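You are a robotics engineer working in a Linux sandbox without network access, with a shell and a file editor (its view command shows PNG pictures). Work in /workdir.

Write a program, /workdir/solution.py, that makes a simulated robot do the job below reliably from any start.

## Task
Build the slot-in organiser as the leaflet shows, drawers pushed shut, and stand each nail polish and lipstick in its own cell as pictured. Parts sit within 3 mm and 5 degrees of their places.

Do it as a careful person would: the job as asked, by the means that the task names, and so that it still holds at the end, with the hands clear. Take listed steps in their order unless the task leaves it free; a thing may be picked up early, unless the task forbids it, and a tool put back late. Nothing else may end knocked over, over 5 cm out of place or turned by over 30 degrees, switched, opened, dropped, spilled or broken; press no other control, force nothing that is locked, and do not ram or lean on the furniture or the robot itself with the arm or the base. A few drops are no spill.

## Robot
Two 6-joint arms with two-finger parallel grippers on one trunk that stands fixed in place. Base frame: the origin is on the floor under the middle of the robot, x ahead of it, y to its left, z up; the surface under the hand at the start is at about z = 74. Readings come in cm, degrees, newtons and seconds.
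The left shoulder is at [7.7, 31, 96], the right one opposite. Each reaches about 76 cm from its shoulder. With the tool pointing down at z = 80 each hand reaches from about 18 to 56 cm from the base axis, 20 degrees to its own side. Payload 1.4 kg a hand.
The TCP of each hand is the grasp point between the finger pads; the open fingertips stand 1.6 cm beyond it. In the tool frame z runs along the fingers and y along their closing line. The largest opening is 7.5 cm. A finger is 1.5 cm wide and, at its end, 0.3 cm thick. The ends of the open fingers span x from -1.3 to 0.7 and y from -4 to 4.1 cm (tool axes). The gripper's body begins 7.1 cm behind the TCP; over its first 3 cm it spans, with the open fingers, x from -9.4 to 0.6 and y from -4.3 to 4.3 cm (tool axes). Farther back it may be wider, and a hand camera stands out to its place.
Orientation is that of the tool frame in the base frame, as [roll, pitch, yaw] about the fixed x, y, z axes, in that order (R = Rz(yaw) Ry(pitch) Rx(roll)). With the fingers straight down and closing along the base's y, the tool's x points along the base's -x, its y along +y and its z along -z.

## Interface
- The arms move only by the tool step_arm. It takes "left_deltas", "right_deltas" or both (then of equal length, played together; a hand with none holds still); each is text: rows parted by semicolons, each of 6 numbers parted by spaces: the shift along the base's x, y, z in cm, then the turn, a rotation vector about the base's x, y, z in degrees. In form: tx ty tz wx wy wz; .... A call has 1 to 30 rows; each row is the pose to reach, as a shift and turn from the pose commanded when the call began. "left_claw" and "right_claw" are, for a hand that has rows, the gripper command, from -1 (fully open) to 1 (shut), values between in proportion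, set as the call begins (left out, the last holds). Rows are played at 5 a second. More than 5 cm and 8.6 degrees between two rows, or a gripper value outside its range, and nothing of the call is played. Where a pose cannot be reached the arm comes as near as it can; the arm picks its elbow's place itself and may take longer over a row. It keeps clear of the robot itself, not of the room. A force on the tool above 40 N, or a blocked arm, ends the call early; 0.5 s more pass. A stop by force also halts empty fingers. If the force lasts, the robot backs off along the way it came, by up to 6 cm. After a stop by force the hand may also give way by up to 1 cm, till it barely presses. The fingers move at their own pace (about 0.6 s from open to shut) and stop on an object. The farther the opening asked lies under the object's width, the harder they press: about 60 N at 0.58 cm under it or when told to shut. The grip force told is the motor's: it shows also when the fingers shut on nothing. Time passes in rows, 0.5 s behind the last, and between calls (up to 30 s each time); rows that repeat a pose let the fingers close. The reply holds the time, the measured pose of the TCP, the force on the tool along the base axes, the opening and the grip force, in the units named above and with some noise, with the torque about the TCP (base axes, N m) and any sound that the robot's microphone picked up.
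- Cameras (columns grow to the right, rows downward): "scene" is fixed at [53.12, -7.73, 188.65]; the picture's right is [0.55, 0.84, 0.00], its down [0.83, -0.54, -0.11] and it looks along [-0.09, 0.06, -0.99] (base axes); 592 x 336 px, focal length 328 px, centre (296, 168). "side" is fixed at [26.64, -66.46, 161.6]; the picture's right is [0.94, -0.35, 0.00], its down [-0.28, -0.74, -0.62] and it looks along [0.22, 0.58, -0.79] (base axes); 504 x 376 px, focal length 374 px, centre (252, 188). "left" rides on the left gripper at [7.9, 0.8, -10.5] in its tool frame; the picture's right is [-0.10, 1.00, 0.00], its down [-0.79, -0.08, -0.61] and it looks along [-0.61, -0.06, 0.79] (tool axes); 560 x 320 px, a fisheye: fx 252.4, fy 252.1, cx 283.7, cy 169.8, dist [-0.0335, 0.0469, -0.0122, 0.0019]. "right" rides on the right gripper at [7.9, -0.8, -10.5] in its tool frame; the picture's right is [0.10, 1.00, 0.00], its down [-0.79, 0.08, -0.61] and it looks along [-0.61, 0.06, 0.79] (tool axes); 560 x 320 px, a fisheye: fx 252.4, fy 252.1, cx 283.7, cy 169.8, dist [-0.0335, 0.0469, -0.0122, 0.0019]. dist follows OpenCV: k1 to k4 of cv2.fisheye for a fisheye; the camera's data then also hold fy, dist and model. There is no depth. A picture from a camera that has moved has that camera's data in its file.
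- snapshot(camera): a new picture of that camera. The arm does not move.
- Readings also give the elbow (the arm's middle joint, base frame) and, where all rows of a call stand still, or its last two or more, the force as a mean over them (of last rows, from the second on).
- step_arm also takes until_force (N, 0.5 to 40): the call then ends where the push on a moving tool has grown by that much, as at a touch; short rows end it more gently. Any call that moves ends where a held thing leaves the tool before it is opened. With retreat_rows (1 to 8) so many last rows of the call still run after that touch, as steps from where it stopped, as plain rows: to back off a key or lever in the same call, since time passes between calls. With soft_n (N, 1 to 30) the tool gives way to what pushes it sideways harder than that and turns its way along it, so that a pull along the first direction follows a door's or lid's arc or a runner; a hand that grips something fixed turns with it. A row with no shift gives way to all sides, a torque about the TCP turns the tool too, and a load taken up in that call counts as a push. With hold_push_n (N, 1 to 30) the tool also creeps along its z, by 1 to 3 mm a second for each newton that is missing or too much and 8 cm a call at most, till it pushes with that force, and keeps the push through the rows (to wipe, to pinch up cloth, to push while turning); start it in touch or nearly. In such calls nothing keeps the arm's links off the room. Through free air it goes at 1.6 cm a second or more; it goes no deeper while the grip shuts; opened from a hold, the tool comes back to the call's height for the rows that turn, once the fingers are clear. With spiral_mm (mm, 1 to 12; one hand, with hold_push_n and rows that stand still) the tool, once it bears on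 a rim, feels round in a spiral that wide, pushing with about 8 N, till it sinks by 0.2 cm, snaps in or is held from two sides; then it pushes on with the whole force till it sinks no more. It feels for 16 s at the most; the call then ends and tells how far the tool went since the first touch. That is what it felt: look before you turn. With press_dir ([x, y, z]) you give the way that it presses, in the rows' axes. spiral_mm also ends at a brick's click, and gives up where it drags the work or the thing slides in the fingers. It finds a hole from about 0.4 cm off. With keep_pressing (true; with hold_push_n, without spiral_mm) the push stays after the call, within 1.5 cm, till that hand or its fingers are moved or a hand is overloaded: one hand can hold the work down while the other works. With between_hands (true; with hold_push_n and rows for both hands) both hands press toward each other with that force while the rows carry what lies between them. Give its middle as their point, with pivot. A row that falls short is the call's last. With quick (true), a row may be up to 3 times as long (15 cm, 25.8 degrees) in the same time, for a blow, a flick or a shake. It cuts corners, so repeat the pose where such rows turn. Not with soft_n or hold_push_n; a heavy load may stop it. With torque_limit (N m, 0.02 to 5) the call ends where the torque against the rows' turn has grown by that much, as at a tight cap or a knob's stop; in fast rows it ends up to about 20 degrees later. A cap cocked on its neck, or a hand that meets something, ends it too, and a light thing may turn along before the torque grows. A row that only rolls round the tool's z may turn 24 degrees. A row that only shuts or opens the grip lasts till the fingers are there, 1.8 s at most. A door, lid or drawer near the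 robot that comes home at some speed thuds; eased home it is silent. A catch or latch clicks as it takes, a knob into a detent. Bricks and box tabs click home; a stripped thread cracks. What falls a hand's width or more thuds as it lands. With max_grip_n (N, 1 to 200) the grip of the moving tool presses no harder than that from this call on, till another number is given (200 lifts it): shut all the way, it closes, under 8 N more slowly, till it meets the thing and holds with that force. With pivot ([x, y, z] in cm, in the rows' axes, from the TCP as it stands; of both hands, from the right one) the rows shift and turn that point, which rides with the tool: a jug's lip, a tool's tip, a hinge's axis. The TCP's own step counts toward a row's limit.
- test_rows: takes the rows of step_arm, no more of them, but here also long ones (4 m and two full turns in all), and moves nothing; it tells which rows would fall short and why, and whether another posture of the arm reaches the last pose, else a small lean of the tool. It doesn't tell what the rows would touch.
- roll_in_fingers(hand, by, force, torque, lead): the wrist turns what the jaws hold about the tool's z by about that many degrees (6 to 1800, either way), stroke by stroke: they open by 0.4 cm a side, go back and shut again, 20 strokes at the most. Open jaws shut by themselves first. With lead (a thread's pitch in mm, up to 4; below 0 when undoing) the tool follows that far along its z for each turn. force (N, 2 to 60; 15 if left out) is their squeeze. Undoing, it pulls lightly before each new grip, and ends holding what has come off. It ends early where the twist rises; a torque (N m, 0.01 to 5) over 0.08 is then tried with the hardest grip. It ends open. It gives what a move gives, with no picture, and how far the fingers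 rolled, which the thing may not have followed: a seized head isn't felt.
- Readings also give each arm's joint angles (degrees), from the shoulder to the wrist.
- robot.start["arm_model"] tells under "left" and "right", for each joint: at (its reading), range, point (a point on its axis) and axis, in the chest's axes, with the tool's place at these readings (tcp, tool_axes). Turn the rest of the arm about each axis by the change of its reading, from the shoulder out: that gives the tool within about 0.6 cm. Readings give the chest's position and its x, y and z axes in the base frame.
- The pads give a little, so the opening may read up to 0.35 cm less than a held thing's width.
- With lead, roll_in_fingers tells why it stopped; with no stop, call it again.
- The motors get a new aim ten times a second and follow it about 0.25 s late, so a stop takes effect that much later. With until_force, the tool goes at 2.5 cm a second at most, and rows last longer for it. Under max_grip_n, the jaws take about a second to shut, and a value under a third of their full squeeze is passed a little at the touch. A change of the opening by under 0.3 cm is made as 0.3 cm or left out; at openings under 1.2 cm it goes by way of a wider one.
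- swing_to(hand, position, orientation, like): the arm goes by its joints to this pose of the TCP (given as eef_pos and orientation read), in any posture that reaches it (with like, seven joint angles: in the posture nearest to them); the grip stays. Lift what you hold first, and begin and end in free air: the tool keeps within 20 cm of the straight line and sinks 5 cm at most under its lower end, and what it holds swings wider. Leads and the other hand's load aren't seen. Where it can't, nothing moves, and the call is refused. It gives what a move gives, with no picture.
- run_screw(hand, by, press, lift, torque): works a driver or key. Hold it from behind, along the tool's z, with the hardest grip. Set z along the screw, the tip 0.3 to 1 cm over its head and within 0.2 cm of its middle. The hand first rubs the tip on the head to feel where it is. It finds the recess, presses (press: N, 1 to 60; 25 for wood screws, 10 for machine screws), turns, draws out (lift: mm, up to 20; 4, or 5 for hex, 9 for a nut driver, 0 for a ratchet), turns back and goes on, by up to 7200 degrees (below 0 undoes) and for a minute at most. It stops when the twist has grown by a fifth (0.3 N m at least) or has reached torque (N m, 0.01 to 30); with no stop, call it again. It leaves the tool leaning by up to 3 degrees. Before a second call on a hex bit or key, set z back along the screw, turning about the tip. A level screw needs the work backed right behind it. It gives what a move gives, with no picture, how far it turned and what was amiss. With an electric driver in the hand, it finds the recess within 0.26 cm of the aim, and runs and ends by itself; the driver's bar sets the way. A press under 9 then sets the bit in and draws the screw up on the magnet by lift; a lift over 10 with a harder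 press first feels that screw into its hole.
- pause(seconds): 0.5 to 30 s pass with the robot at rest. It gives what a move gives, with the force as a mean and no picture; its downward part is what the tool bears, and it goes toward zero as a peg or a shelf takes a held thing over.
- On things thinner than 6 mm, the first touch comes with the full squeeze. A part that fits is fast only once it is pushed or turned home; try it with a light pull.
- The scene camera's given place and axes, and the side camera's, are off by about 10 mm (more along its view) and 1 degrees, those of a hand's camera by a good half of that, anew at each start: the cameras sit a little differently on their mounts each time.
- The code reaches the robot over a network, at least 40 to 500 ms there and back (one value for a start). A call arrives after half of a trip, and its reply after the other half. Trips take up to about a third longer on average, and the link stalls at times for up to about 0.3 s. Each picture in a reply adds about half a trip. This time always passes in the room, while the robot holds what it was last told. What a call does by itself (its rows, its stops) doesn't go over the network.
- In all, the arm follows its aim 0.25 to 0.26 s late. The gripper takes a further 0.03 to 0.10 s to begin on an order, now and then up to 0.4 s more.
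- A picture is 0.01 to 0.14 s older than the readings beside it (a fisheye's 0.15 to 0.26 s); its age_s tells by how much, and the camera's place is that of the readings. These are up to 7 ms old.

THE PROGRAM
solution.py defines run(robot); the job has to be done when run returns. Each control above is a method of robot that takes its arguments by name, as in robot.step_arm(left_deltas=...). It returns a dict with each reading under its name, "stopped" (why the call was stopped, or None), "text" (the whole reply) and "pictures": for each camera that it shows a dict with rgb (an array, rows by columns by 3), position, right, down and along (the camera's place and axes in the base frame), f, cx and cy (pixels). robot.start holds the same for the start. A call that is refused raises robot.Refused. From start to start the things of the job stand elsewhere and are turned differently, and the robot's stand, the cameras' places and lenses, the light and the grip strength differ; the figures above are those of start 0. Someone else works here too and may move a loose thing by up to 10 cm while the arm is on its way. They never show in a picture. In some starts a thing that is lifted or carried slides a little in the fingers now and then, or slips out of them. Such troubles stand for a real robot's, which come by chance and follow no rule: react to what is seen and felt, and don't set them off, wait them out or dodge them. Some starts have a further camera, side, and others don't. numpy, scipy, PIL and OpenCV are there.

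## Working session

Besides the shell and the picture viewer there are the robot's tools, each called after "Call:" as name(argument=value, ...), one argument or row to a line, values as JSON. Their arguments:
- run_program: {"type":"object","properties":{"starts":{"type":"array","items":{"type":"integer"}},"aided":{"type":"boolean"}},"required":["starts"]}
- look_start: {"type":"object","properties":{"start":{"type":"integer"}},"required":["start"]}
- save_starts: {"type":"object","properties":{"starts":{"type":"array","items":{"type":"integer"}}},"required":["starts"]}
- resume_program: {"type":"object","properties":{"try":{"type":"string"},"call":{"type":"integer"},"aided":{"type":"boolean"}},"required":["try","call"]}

Start 0 reads:
time_s: 0.0
left_eef_pos: [27.07, 45.58, 95.95]
left_orientation: [179.2, 0.0, 180.0]
left_wrist_force: [-0.4, 0.0, -0.7]
left_moment: [-0.01, 0.01, 0.01]
left_grip_width: 7.49
left_gripper_force: 0.0
left_joint angles: [-31.1, 5.5, 0.0, 103.4, 70.6, 90.7, -31.1]
left_elbow: [9.9, 32.31, 122.28]
right_eef_pos: [29.89, -14.82, 99.26]
right_orientation: [179.7, -0.1, 179.9]
right_wrist_force: [-0.1, -1.0, 0.1]
right_moment: [-0.01, 0.0, 0.01]
right_grip_width: 7.49
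right_gripper_force: 0.2
right_joint angles: [28.0, 10.7, 0.0, 90.0, 79.3, 89.7, 28.1]
right_elbow: [12.11, -26.68, 121.89]
chest position: [-0.01, 0.0, 96.0]
chest axes: [[1.0, -0.0002, 0.0], [0.0002, 1.0, 0.0], [0.0, 0.0, 1.0]]
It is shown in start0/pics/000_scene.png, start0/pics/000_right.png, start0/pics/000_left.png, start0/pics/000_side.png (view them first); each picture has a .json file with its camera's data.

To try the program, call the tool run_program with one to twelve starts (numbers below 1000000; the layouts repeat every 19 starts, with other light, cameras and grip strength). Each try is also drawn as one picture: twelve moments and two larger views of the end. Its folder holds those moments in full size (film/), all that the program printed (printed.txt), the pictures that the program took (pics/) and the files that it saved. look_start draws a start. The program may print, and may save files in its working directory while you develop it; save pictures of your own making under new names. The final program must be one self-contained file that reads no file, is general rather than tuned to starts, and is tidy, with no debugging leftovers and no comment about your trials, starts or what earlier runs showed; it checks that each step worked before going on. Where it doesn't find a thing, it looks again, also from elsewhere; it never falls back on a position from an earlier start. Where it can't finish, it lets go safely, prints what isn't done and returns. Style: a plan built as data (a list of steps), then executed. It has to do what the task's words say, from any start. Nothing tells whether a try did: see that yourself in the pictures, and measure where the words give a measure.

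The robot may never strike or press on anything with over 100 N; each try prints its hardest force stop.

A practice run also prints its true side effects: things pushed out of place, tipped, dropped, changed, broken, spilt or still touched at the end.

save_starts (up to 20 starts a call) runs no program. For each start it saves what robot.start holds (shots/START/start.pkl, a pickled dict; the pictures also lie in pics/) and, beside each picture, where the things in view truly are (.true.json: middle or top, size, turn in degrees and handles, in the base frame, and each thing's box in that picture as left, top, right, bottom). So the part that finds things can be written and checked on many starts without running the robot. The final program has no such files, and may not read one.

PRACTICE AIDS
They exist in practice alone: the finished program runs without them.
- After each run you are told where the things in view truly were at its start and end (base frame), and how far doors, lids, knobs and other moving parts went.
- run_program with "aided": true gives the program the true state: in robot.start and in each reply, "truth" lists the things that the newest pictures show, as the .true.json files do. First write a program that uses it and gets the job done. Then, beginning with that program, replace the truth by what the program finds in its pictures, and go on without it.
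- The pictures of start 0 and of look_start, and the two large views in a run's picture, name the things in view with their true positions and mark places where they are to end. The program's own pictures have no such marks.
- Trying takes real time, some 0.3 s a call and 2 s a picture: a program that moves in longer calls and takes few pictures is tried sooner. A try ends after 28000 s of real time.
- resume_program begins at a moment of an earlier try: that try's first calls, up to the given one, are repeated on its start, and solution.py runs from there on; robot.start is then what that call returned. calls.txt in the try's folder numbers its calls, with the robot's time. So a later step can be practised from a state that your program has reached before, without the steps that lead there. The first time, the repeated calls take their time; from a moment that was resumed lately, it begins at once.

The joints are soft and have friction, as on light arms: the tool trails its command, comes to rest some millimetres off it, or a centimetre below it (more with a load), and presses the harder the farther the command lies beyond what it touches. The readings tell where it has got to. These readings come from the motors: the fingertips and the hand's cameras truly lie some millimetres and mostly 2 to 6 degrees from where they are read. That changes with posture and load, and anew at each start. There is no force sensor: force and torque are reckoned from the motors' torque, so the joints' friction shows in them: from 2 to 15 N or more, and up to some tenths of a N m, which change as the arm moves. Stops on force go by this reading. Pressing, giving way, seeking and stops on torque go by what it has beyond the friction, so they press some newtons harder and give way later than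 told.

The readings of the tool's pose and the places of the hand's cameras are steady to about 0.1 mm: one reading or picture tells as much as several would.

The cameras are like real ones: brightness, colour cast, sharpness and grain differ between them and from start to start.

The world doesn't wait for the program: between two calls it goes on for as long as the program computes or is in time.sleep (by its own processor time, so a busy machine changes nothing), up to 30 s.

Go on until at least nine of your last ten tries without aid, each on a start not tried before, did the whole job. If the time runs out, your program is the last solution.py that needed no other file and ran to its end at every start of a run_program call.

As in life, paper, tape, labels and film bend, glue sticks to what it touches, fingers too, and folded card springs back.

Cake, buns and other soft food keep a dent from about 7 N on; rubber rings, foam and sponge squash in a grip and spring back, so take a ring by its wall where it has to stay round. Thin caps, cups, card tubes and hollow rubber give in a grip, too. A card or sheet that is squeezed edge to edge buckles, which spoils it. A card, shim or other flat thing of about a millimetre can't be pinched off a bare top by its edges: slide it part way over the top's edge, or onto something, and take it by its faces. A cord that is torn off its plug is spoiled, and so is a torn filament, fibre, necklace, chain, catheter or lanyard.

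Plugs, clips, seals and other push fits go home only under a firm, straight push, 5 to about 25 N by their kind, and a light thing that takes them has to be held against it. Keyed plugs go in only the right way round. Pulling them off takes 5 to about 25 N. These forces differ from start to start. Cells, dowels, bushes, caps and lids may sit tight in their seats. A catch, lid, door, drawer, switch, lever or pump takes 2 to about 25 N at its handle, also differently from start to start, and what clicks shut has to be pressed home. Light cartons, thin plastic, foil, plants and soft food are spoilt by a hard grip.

```bash
cd /workdir; ls -laR . | head -60; nproc; free -g; python3 -c "import cv2, scipy, numpy; print(cv2.__version__, scipy.__version__, numpy.__version__)"; pip list 2>/dev/null
```

```text
.:
total 16
drwxr-xr-x  4 agent agent 4096 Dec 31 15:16 .
drwxr-xr-x 22 root  root  4096 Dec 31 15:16 ..
drwxr-xr-x  2 agent agent 4096 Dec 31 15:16 pics
drwxr-xr-x  3 agent agent 4096 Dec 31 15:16 start0

./pics:
total 8
drwxr-xr-x 2 agent agent 4096 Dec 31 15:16 .
drwxr-xr-x 4 agent agent 4096 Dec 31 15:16 ..

./start0:
total 12
drwxr-xr-x 3 agent agent 4096 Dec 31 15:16 .
drwxr-xr-x 4 agent agent 4096 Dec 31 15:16 ..
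drwxr-xr-x 2 agent agent 4096 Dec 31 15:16 pics

./start0/pics:
total 1080
drwxr-xr-x 2 agent agent   4096 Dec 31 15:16 .
drwxr-xr-x 3 agent agent   4096 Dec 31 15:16 ..
-rw-r--r-- 1 agent agent    272 Jan  1  1970 000_left.json
-rw-r--r-- 1 agent agent 249232 Jan  1  1970 000_left.png
-rw-r--r-- 1 agent agent    273 Jan  1  1970 000_right.json
-rw-r--r-- 1 agent agent 242302 Jan  1  1970 000_right.png
-rw-r--r-- 1 agent agent    192 Jan  1  1970 000_scene.json
-rw-r--r-- 1 agent agent 298196 Jan  1  1970 000_scene.png
-rw-r--r-- 1 agent agent    195 Jan  1  1970 000_side.json
-rw-r--r-- 1 agent agent 285178 Jan  1  1970 000_side.png
2
               total        used        free      shared  buff/cache   available
Mem:               3           0           3           0           0           3
Swap:              0           0           0
4.12.0 1.16.1 2.3.5
```

View /workdir/start0/pics/000_scene.png

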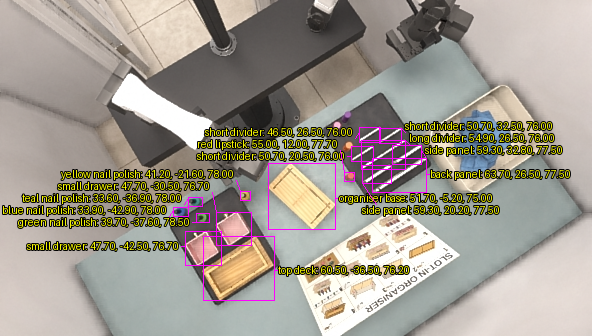

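View /workdir/start0/pics/000_right.png

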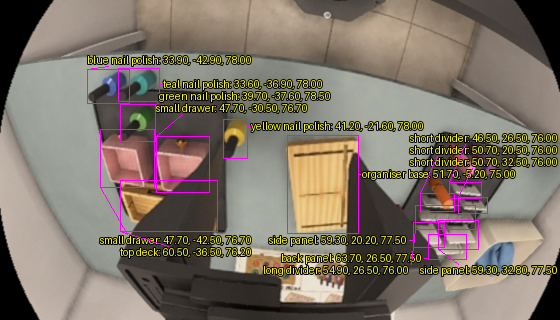

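View /workdir/start0/pics/000_left.png

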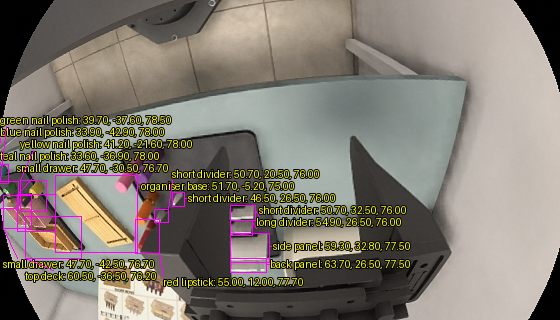

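View /workdir/start0/pics/000_side.png

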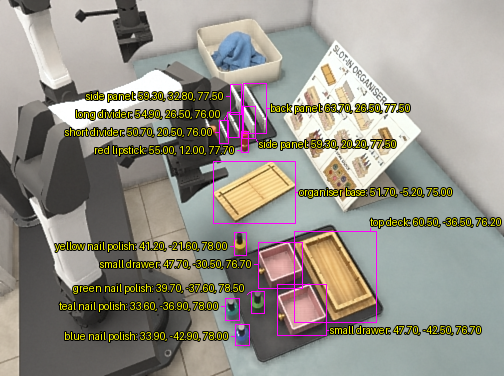

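Call:
save_starts(
  starts=[0,1,2,3,4,5,6,7,8,9,10,11,12,13,14,15,16,17,18],
)

```text
shots/0: start.pkl, pics/000_scene.true.json, pics/000_right.true.json, pics/000_left.true.json, pics/000_side.true.json
shots/1: start.pkl, pics/000_scene.true.json, pics/000_right.true.json, pics/000_left.true.json, pics/000_side.true.json
shots/2: start.pkl, pics/000_scene.true.json, pics/000_right.true.json, pics/000_left.true.json, pics/000_side.true.json
shots/3: start.pkl, pics/000_scene.true.json, pics/000_right.true.json, pics/000_left.true.json, pics/000_side.true.json
shots/4: start.pkl, pics/000_scene.true.json, pics/000_right.true.json, pics/000_left.true.json, pics/000_side.true.json
shots/5: start.pkl, pics/000_scene.true.json, pics/000_right.true.json, pics/000_left.true.json, pics/000_side.true.json
shots/6: start.pkl, pics/000_scene.true.json, pics/000_right.true.json, pics/000_left.true.json, pics/000_side.true.json
shots/7: start.pkl, pics/000_scene.true.json, pics/000_right.true.json, pics/000_left.true.json, pics/000_side.true.json
shots/8: start.pkl, pics/000_scene.true.json, pics/000_right.true.json, pics/000_left.true.json, pics/000_side.true.json
shots/9: start.pkl, pics/000_scene.true.json, pics/000_right.true.json, pics/000_left.true.json, pics/000_side.true.json
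shots/10: start.pkl, pics/000_scene.true.json, pics/000_right.true.json, pics/000_left.true.json, pics/000_side.true.json
shots/11: start.pkl, pics/000_scene.true.json, pics/000_right.true.json, pics/000_left.true.json, pics/000_side.true.json
shots/12: start.pkl, pics/000_scene.true.json, pics/000_right.true.json, pics/000_left.true.json, pics/000_side.true.json
shots/13: start.pkl, pics/000_scene.true.json, pics/000_right.true.json, pics/000_left.true.json, pics/000_side.true.json
shots/14: start.pkl, pics/000_scene.true.json, pics/000_right.true.json, pics/000_left.true.json, pics/000_side.true.json
shots/15: start.pkl, pics/000_scene.true.json, pics/000_right.true.json, pics/000_left.true.json, pics/000_side.true.json
shots/16: start.pkl, pics/000_scene.true.json, pics/000_right.true.json, pics/000_left.true.json, pics/000_side.true.json
shots/17: start.pkl, pics/000_scene.true.json, pics/000_right.true.json, pics/000_left.true.json, pics/000_side.true.json
shots/18: start.pkl, pics/000_scene.true.json, pics/000_right.true.json, pics/000_left.true.json, pics/000_side.true.json
```

```bash
cd /workdir; cat start0/pics/*.json; ls -R shots | head -40
```

```text
{"position": [19.16, 46.29, 106.49], "right": [0.0982, 0.995, 0.0138], "down": [0.7866, -0.0861, 0.6115], "along": [0.6096, -0.0493, -0.7911], "f": 252.4, "cx": 283.7, "cy": 169.8, "fy": 252.1, "dist": [-0.0335, 0.0469, -0.0122, 0.0019], "model": "fisheye", "age_s": 0.24}{"position": [22.04, -15.64, 109.82], "right": [-0.096, 0.9954, 0.0057], "down": [0.7885, 0.0725, 0.6107], "along": [0.6075, 0.0632, -0.7918], "f": 252.4, "cx": 283.7, "cy": 169.8, "fy": 252.1, "dist": [-0.0335, 0.0469, -0.0122, 0.0019], "model": "fisheye", "age_s": 0.248}{"position": [53.12, -7.73, 188.65], "right": [0.5477, 0.8367, 0.0], "down":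 [0.8319, -0.5445, -0.107], "along": [-0.0896, 0.0586, -0.9943], "f": 327.9, "cx": 296.0, "cy": 168.0, "age_s": 0.1}{"position": [26.64, -66.46, 161.6], "right": [0.9363, -0.3513, 0.0], "down": [-0.2761, -0.7359, -0.6182], "along": [0.2172, 0.5788, -0.786], "f": 373.9, "cx": 252.0, "cy": 188.0, "age_s": 0.092}shots:
0
1
10
11
12
13
14
15
16
17
18
2
3
4
5
6
7
8
9

shots/0:
pics
start.pkl

shots/0/pics:
000_left.json
000_left.png
000_left.true.json
000_right.json
000_right.png
000_right.true.json
000_scene.json
000_scene.png
000_scene.true.json
000_side.json
000_side.png
000_side.true.json

shots/1:
```

```bash
cd /workdir; cat shots/0/pics/000_scene.true.json; echo; python3 -c "
import pickle
d=pickle.load(open('shots/0/start.pkl','rb'))
for k,v in d.items():
    if k=='pictures':
        for c,p in v.items(): print(c,{a:(b.shape if a=='rgb' else b) for a,b in p.items()})
    else: print(k,v)
"
```

```text
{"time_s": 0.0, "things": [{"name": "organiser base", "centre": [51.7, -5.2, 75.0], "size": [21.4, 11.6, 2.0], "yaw": 14.0, "tilt": 0, "foot_top_z": [74.0, 76.0], "box": [268, 163, 335, 229]}, {"name": "back panel", "centre": [63.7, 26.5, 77.5], "size": [20.2, 0.6, 6.0], "yaw": -90.0, "tilt": 0, "foot_top_z": [74.5, 80.5], "box": [372, 158, 426, 192]}, {"name": "side panel", "centre": [59.3, 32.8, 77.5], "size": [9.8, 0.6, 6.0], "yaw": -90.0, "tilt": 0, "foot_top_z": [74.5, 80.5], "box": [392, 145, 421, 164]}, {"name": "side panel", "centre": [59.3, 20.2, 77.5], "size": [9.8, 0.6, 6.0], "yaw": -90.0, "tilt": 0, "foot_top_z": [74.5, 80.5], "box": [362, 165, 391, 183]}, {"name": "small drawer", "centre": [47.7, -30.5, 76.7], "size": [8.2, 9.8, 4.4], "yaw": -90.0, "tilt": 0, "foot_top_z": [74.5, 78.9], "box": [216, 212, 251, 245]}, {"name": "small drawer", "centre": [47.7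, -42.5, 76.7], "size": [8.2, 9.8, 4.4], "yaw": -90.0, "tilt": 0, "foot_top_z": [74.5, 78.9], "box": [185, 231, 221, 265]}, {"name": "top deck", "centre": [60.5, -36.5, 76.2], "size": [21.4, 11.6, 3.4], "yaw": -90.0, "tilt": 0, "foot_top_z": [74.5, 77.9], "box": [203, 236, 274, 300]}, {"name": "long divider", "centre": [54.9, 26.5, 76.0], "size": [17.7, 0.4, 3.0], "yaw": -90.0, "tilt": 0, "foot_top_z": [74.5, 77.5], "box": [361, 140, 405, 169]}, {"name": "short divider", "centre": [50.7, 32.5, 76.0], "size": [8.3, 0.4, 3.0], "yaw": -90.0, "tilt": 0, "foot_top_z": [74.5, 77.5], "box": [379, 128, 401, 143]}, {"name": "short divider", "centre": [50.7, 20.5, 76.0], "size": [8.3, 0.4, 3.0], "yaw": -90.0, "tilt": 0, "foot_top_z": [74.5, 77.5], "box": [351, 146, 373, 161]}, {"name": "short divider", "centre": [46.5, 26.5, 76.0], "size": [8.3, 0.4, 3.0], "yaw": -90.0, "tilt": 0, "foot_top_z": [74.5, 77.5], "box": [359, 127, 380, 142]}, {"name": "teal nail polish", "centre": [33.6, -36.9, 78.0], "size": [3.1, 3.0, 8.0], "yaw": 130.0, "tilt": 0, "foot_top_z": [74.0, 82.0], "box": [188, 197, 202, 206]}, {"name": "yellow nail polish", "centre": [41.2, -21.6, 78.0], "size": [3.1, 3.0, 8.0], "yaw": -24.0, "tilt": 0, "foot_top_z": [74.0, 82.0], "box": [240, 191, 250, 200]}, {"name": "blue nail polish", "centre": [33.9, -42.9, 78.0], "size": [3.1, 3.0, 8.0], "yaw": -93.0, "tilt": 0, "foot_top_z": [74.0, 82.0], "box": [173, 207, 188, 216]}, {"name": "green nail polish", "centre": [39.7, -37.6, 78.5], "size": [3.1, 3.0, 8.0], "yaw": -81.0, "tilt": 0, "foot_top_z": [74.5, 82.5], "box": [196, 213, 209, 222]}, {"name": "red lipstick", "centre": [55.0, 12.0, 77.7], "size": [2.2, 2.2, 7.4], "yaw": 39.0, "tilt": 0, "foot_top_z": [74.0, 81.4], "box": [344, 172, 354, 181]}]}
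stopped None
text time_s: 0.0
left_eef_pos: [27.07, 45.58, 95.95]
left_orientation: [179.2, 0.0, 180.0]
left_wrist_force: [-0.4, 0.0, -0.7]
left_moment: [-0.01, 0.01, 0.01]
left_grip_width: 7.49
left_gripper_force: 0.0
left_joint angles: [-31.1, 5.5, 0.0, 103.4, 70.6, 90.7, -31.1]
left_elbow: [9.9, 32.31, 122.28]
right_eef_pos: [29.89, -14.82, 99.26]
right_orientation: [179.7, -0.1, 179.9]
right_wrist_force: [-0.1, -1.0, 0.1]
right_moment: [-0.01, 0.0, 0.01]
right_grip_width: 7.49
right_gripper_force: 0.2
right_joint angles: [28.0, 10.7, 0.0, 90.0, 79.3, 89.7, 28.1]
right_elbow: [12.11, -26.68, 121.89]
chest position: [-0.01, 0.0, 96.0]
chest axes: [[1.0, -0.0002, 0.0], [0.0002, 1.0, 0.0], [0.0, 0.0, 1.0]]
time_s 0.0
left_eef_pos [27.07, 45.58, 95.95]
left_orientation [179.2, 0.0, 180.0]
left_wrist_force [-0.4, 0.0, -0.7]
left_moment [-0.01, 0.01, 0.01]
left_grip_width 7.49
left_gripper_force 0.0
left_joint angles [-31.1, 5.5, 0.0, 103.4, 70.6, 90.7, -31.1]
left_elbow [9.9, 32.31, 122.28]
right_eef_pos [29.89, -14.82, 99.26]
right_orientation [179.7, -0.1, 179.9]
right_wrist_force [-0.1, -1.0, 0.1]
right_moment [-0.01, 0.0, 0.01]
right_grip_width 7.49
right_gripper_force 0.2
right_joint angles [28.0, 10.7, 0.0, 90.0, 79.3, 89.7, 28.1]
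right_elbow [12.11, -26.68, 121.89]
chest position [-0.01, 0.0, 96.0]
chest axes [[1.0, -0.0002, 0.0], [0.0002, 1.0, 0.0], [0.0, 0.0, 1.0]]
scene {'position': array([ 53.12,  -7.73, 188.65]), 'right': array([0.5477, 0.8367, 0.    ]), 'down': array([ 0.8319, -0.5445, -0.107 ]), 'along': array([-0.0896,  0.0586, -0.9943]), 'f': 327.9, 'cx': 296.0, 'cy': 168.0, 'age_s': 0.1, 'rgb': (336, 592, 3)}
right {'position': array([ 22.04, -15.64, 109.82]), 'right': array([-0.096 ,  0.9954,  0.0057]), 'down': array([0.7885, 0.0725, 0.6107]), 'along': array([ 0.6075,  0.0632, -0.7918]), 'f': 252.4, 'cx': 283.7, 'cy': 169.8, 'fy': 252.1, 'dist': array([-0.0335,  0.0469, -0.0122,  0.0019]), 'model': 'fisheye', 'age_s': 0.248, 'rgb': (320, 560, 3)}
left {'position': array([ 19.16,  46.29, 106.49]), 'right': array([0.0982, 0.995 , 0.0138]), 'down': array([ 0.7866, -0.0861,  0.6115]), 'along': array([ 0.6096, -0.0493, -0.7911]), 'f': 252.4, 'cx': 283.7, 'cy': 169.8, 'fy': 252.1, 'dist': array([-0.0335,  0.0469, -0.0122,  0.0019]), 'model': 'fisheye', 'age_s': 0.24, 'rgb': (320, 560, 3)}
side {'position': array([ 26.64, -66.46, 161.6 ]), 'right': array([ 0.9363, -0.3513,  0.    ]), 'down': array([-0.2761, -0.7359, -0.6182]), 'along': array([ 0.2172,  0.5788, -0.786 ]), 'f': 373.9, 'cx': 252.0, 'cy': 188.0, 'age_s': 0.092, 'rgb': (376, 504, 3)}
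arm_model {'left': {'at': [-31.11, 5.54, 0.0, 103.44, 70.58, 90.66, -31.1], 'range': [[-148.0, 173.0], [-88.0, 118.0], [0.0, 0.0], [2.0, 175.0], [-88.0, 88.0], [2.0, 178.0], [-118.0, 118.0]], 'point': [[6.0, 30.0, -4.09], [7.71, 31.03, 0.0], [7.71, 31.03, 0.0], [9.9, 32.35, 26.28], [31.4, 45.33, 23.98], [34.83, 47.4, 16.61], [31.45, 45.41, 13.05]], 'axis': [[0.0, 0.0, -1.0], [-0.5167, 0.8562, 0.0], [0.0, 0.0, 0.0], [-0.5167, 0.8562, 0.0], [-0.5167, 0.8562, 0.0], [0.8562, 0.5166, 0.0077], [-0.0007, -0.0138, 0.9999]], 'slides': [False, False, False, False, False, False, False], 'tcp': [27.06, 45.59, -0.05], 'tool_axes': [[-1.0, -0.0002, -0.0007], [-0.0002, 0.9999, 0.0138], [0.0007, 0.0138, -0.9999]]}, 'right': {'at': [28.03, 10.73, 0.0, 89.96, 79.25, 89.65, 28.07], 'range': [[-148.0, 173.0], [-88.0, 118.0], [0.0, 0.0], [2.0, 175.0], [-88.0, 88.0], [2.0, 178.0], [-118.0, 118.0]], 'point': [[6.0, -30.0, -4.09], [7.76, -29.06, 0.0], [7.76, -29.06, 0.0], [12.1, -26.75, 25.94], [34.34, -14.91, 27.29], [37.83, -13.05, 19.89], [34.34, -14.89, 16.36]], 'axis': [[0.0, 0.0, 1.0], [-0.47, 0.8827, 0.0], [0.0, 0.0, 0.0], [-0.47, 0.8827, 0.0], [-0.47, 0.8827, 0.0], [-0.8827, -0.47, -0.001], [-0.002, 0.0058, -1.0]], 'slides': [False, False, False, False, False, False, False], 'tcp': [29.91, -14.81, 3.27], 'tool_axes': [[-1.0, 0.0007, 0.002], [0.0007, 1.0, 0.0058], [-0.002, 0.0058, -1.0]]}}
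```

```bash
cd /workdir; mkdir -p v; python3 -c "
import cv2
for c in ['scene','side','right','left']:
    im=cv2.imread(f'shots/0/pics/000_{c}.png')
    cv2.imwrite(f'v/{c}.png',cv2.resize(im,None,fx=3,fy=3,interpolation=cv2.INTER_CUBIC))
"; ls shots/*/pics/*side.png
```

```text
shots/0/pics/000_side.png
shots/1/pics/000_side.png
shots/10/pics/000_side.png
shots/11/pics/000_side.png
shots/12/pics/000_side.png
shots/13/pics/000_side.png
shots/14/pics/000_side.png
shots/15/pics/000_side.png
shots/16/pics/000_side.png
shots/17/pics/000_side.png
shots/18/pics/000_side.png
shots/2/pics/000_side.png
shots/3/pics/000_side.png
shots/4/pics/000_side.png
shots/5/pics/000_side.png
shots/6/pics/000_side.png
shots/7/pics/000_side.png
shots/8/pics/000_side.png
shots/9/pics/000_side.png
```

View /workdir/v/scene.png

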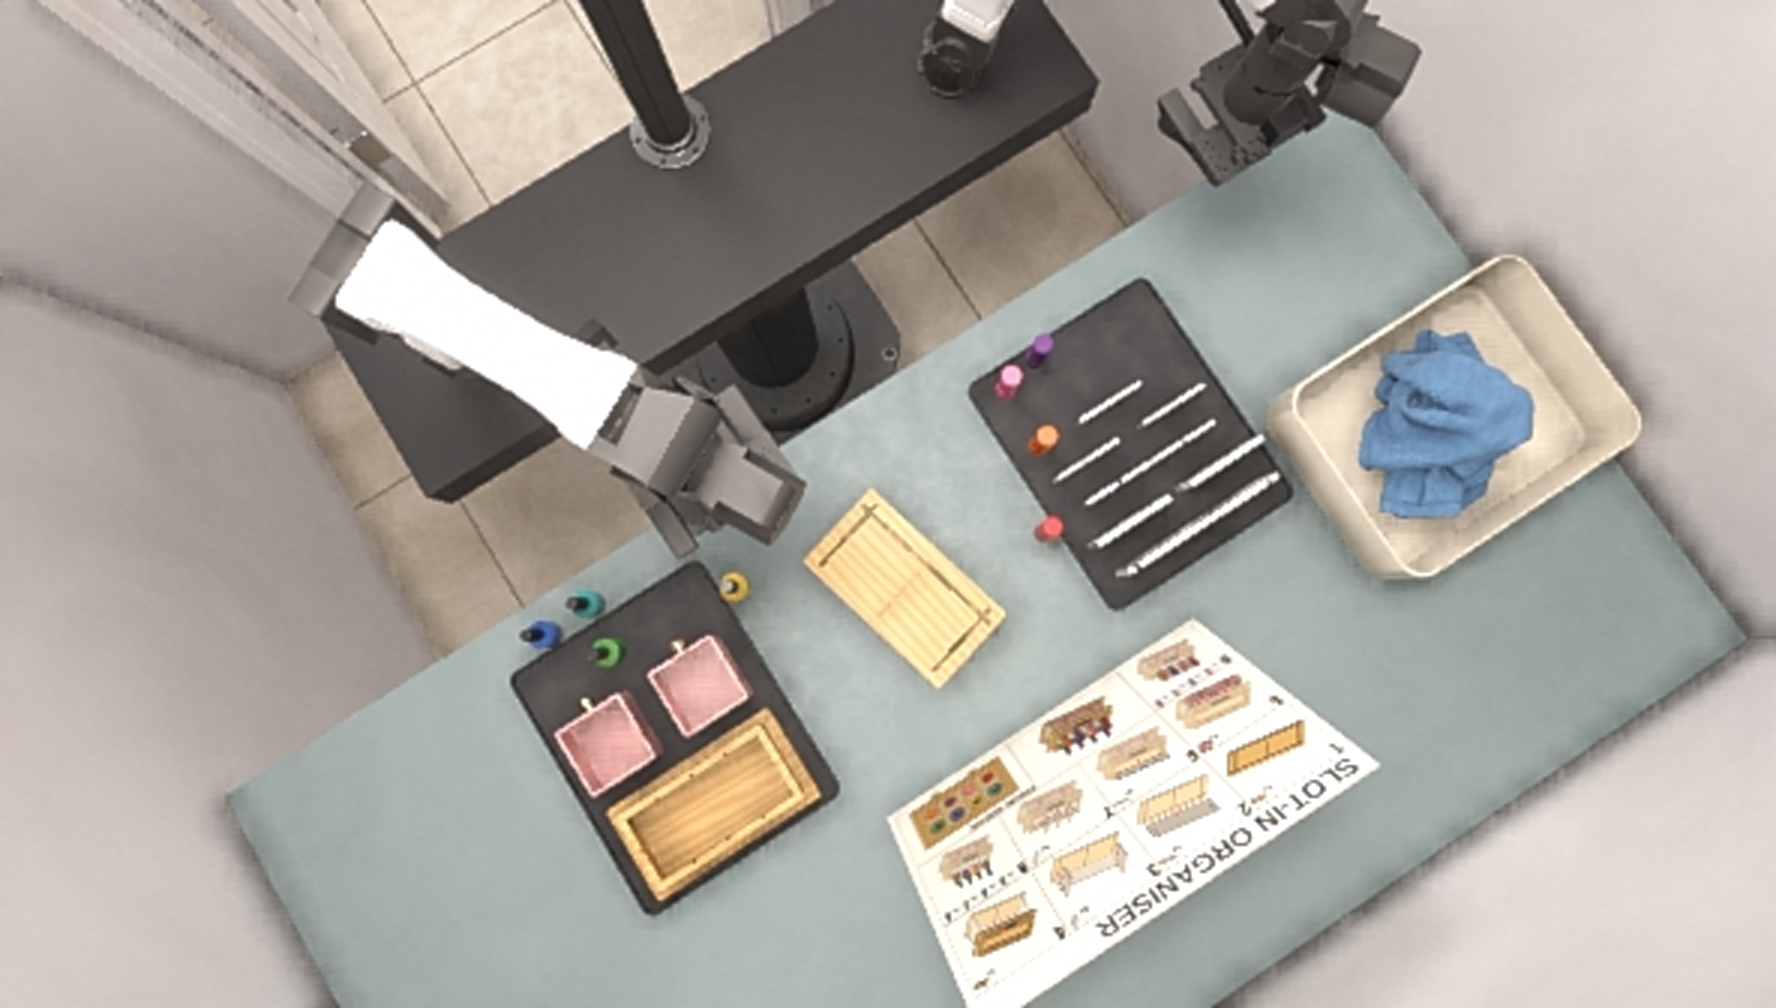

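View /workdir/v/side.png

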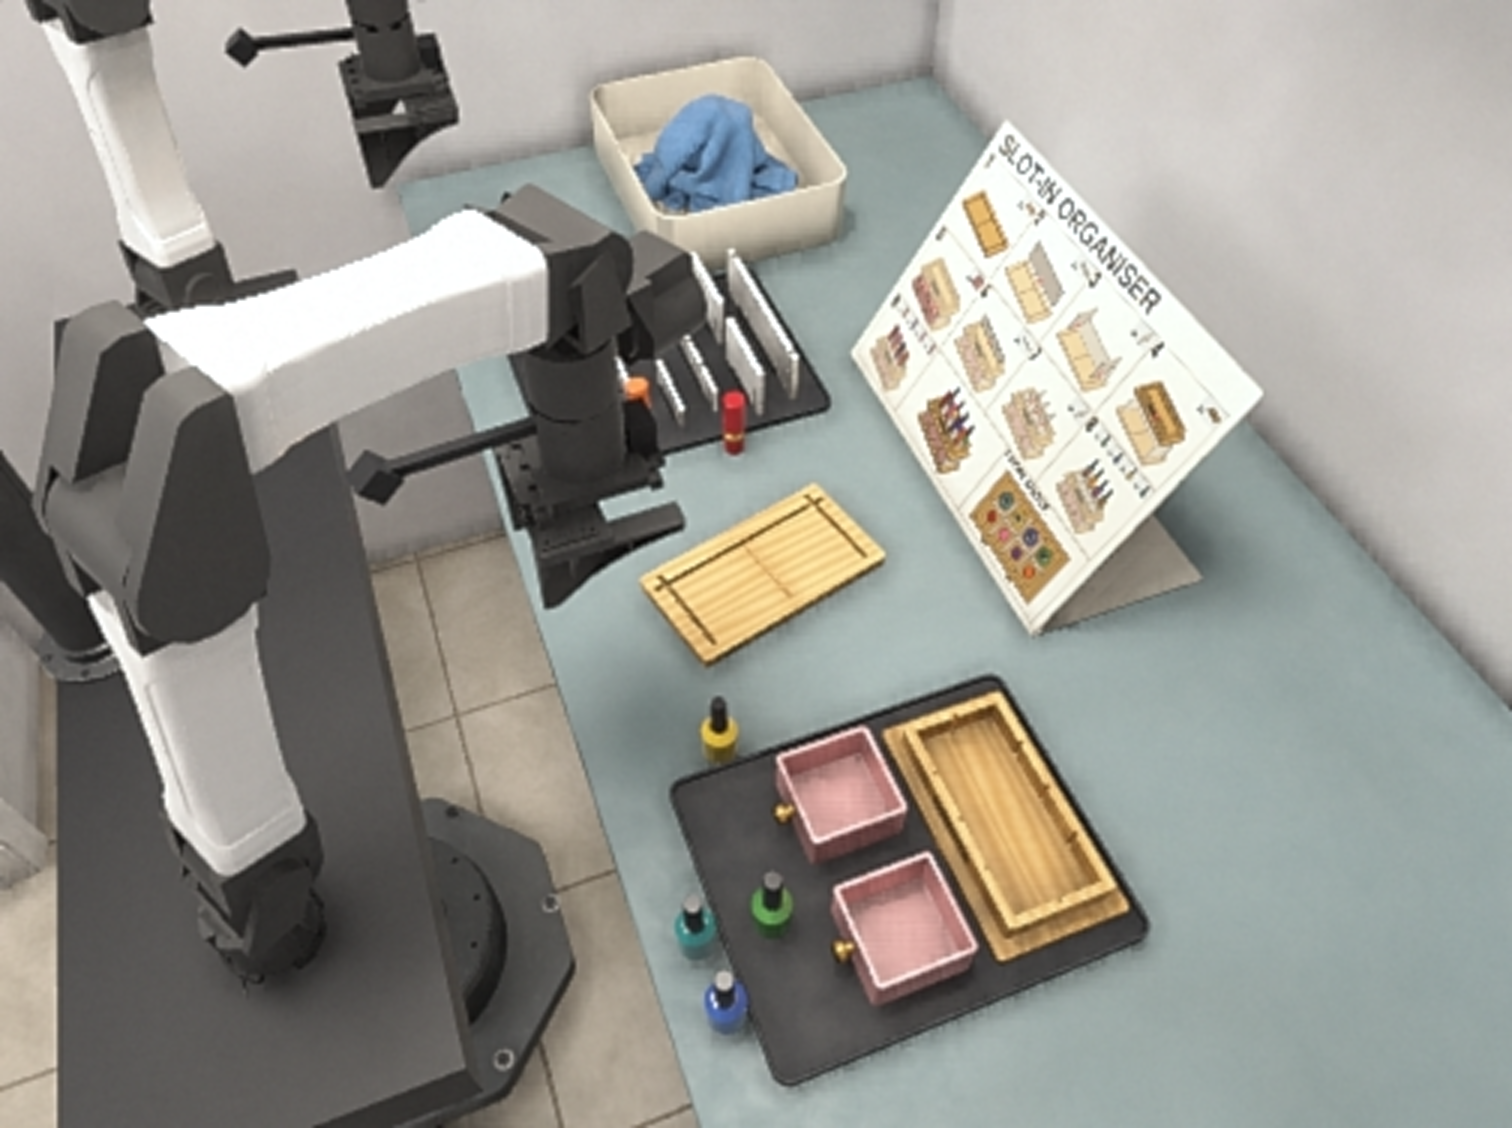

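```bash
cd /workdir; python3 -c "
import cv2, numpy as np
for k,rng in enumerate([range(1,7),range(7,13),range(13,19)]):
    ims=[]
    for s in rng:
        im=cv2.imread(f'shots/{s}/pics/000_scene.png')
        im=cv2.resize(im,None,fx=1.6,fy=1.6,interpolation=cv2.INTER_CUBIC)
        cv2.putText(im,str(s),(5,30),0,1,(0,0,255),2)
        ims.append(im)
    cv2.imwrite(f'v/m{k}.png',np.vstack([np.hstack(ims[i:i+2]) for i in (0,2,4)]))
"
```

```text
(no output)
```

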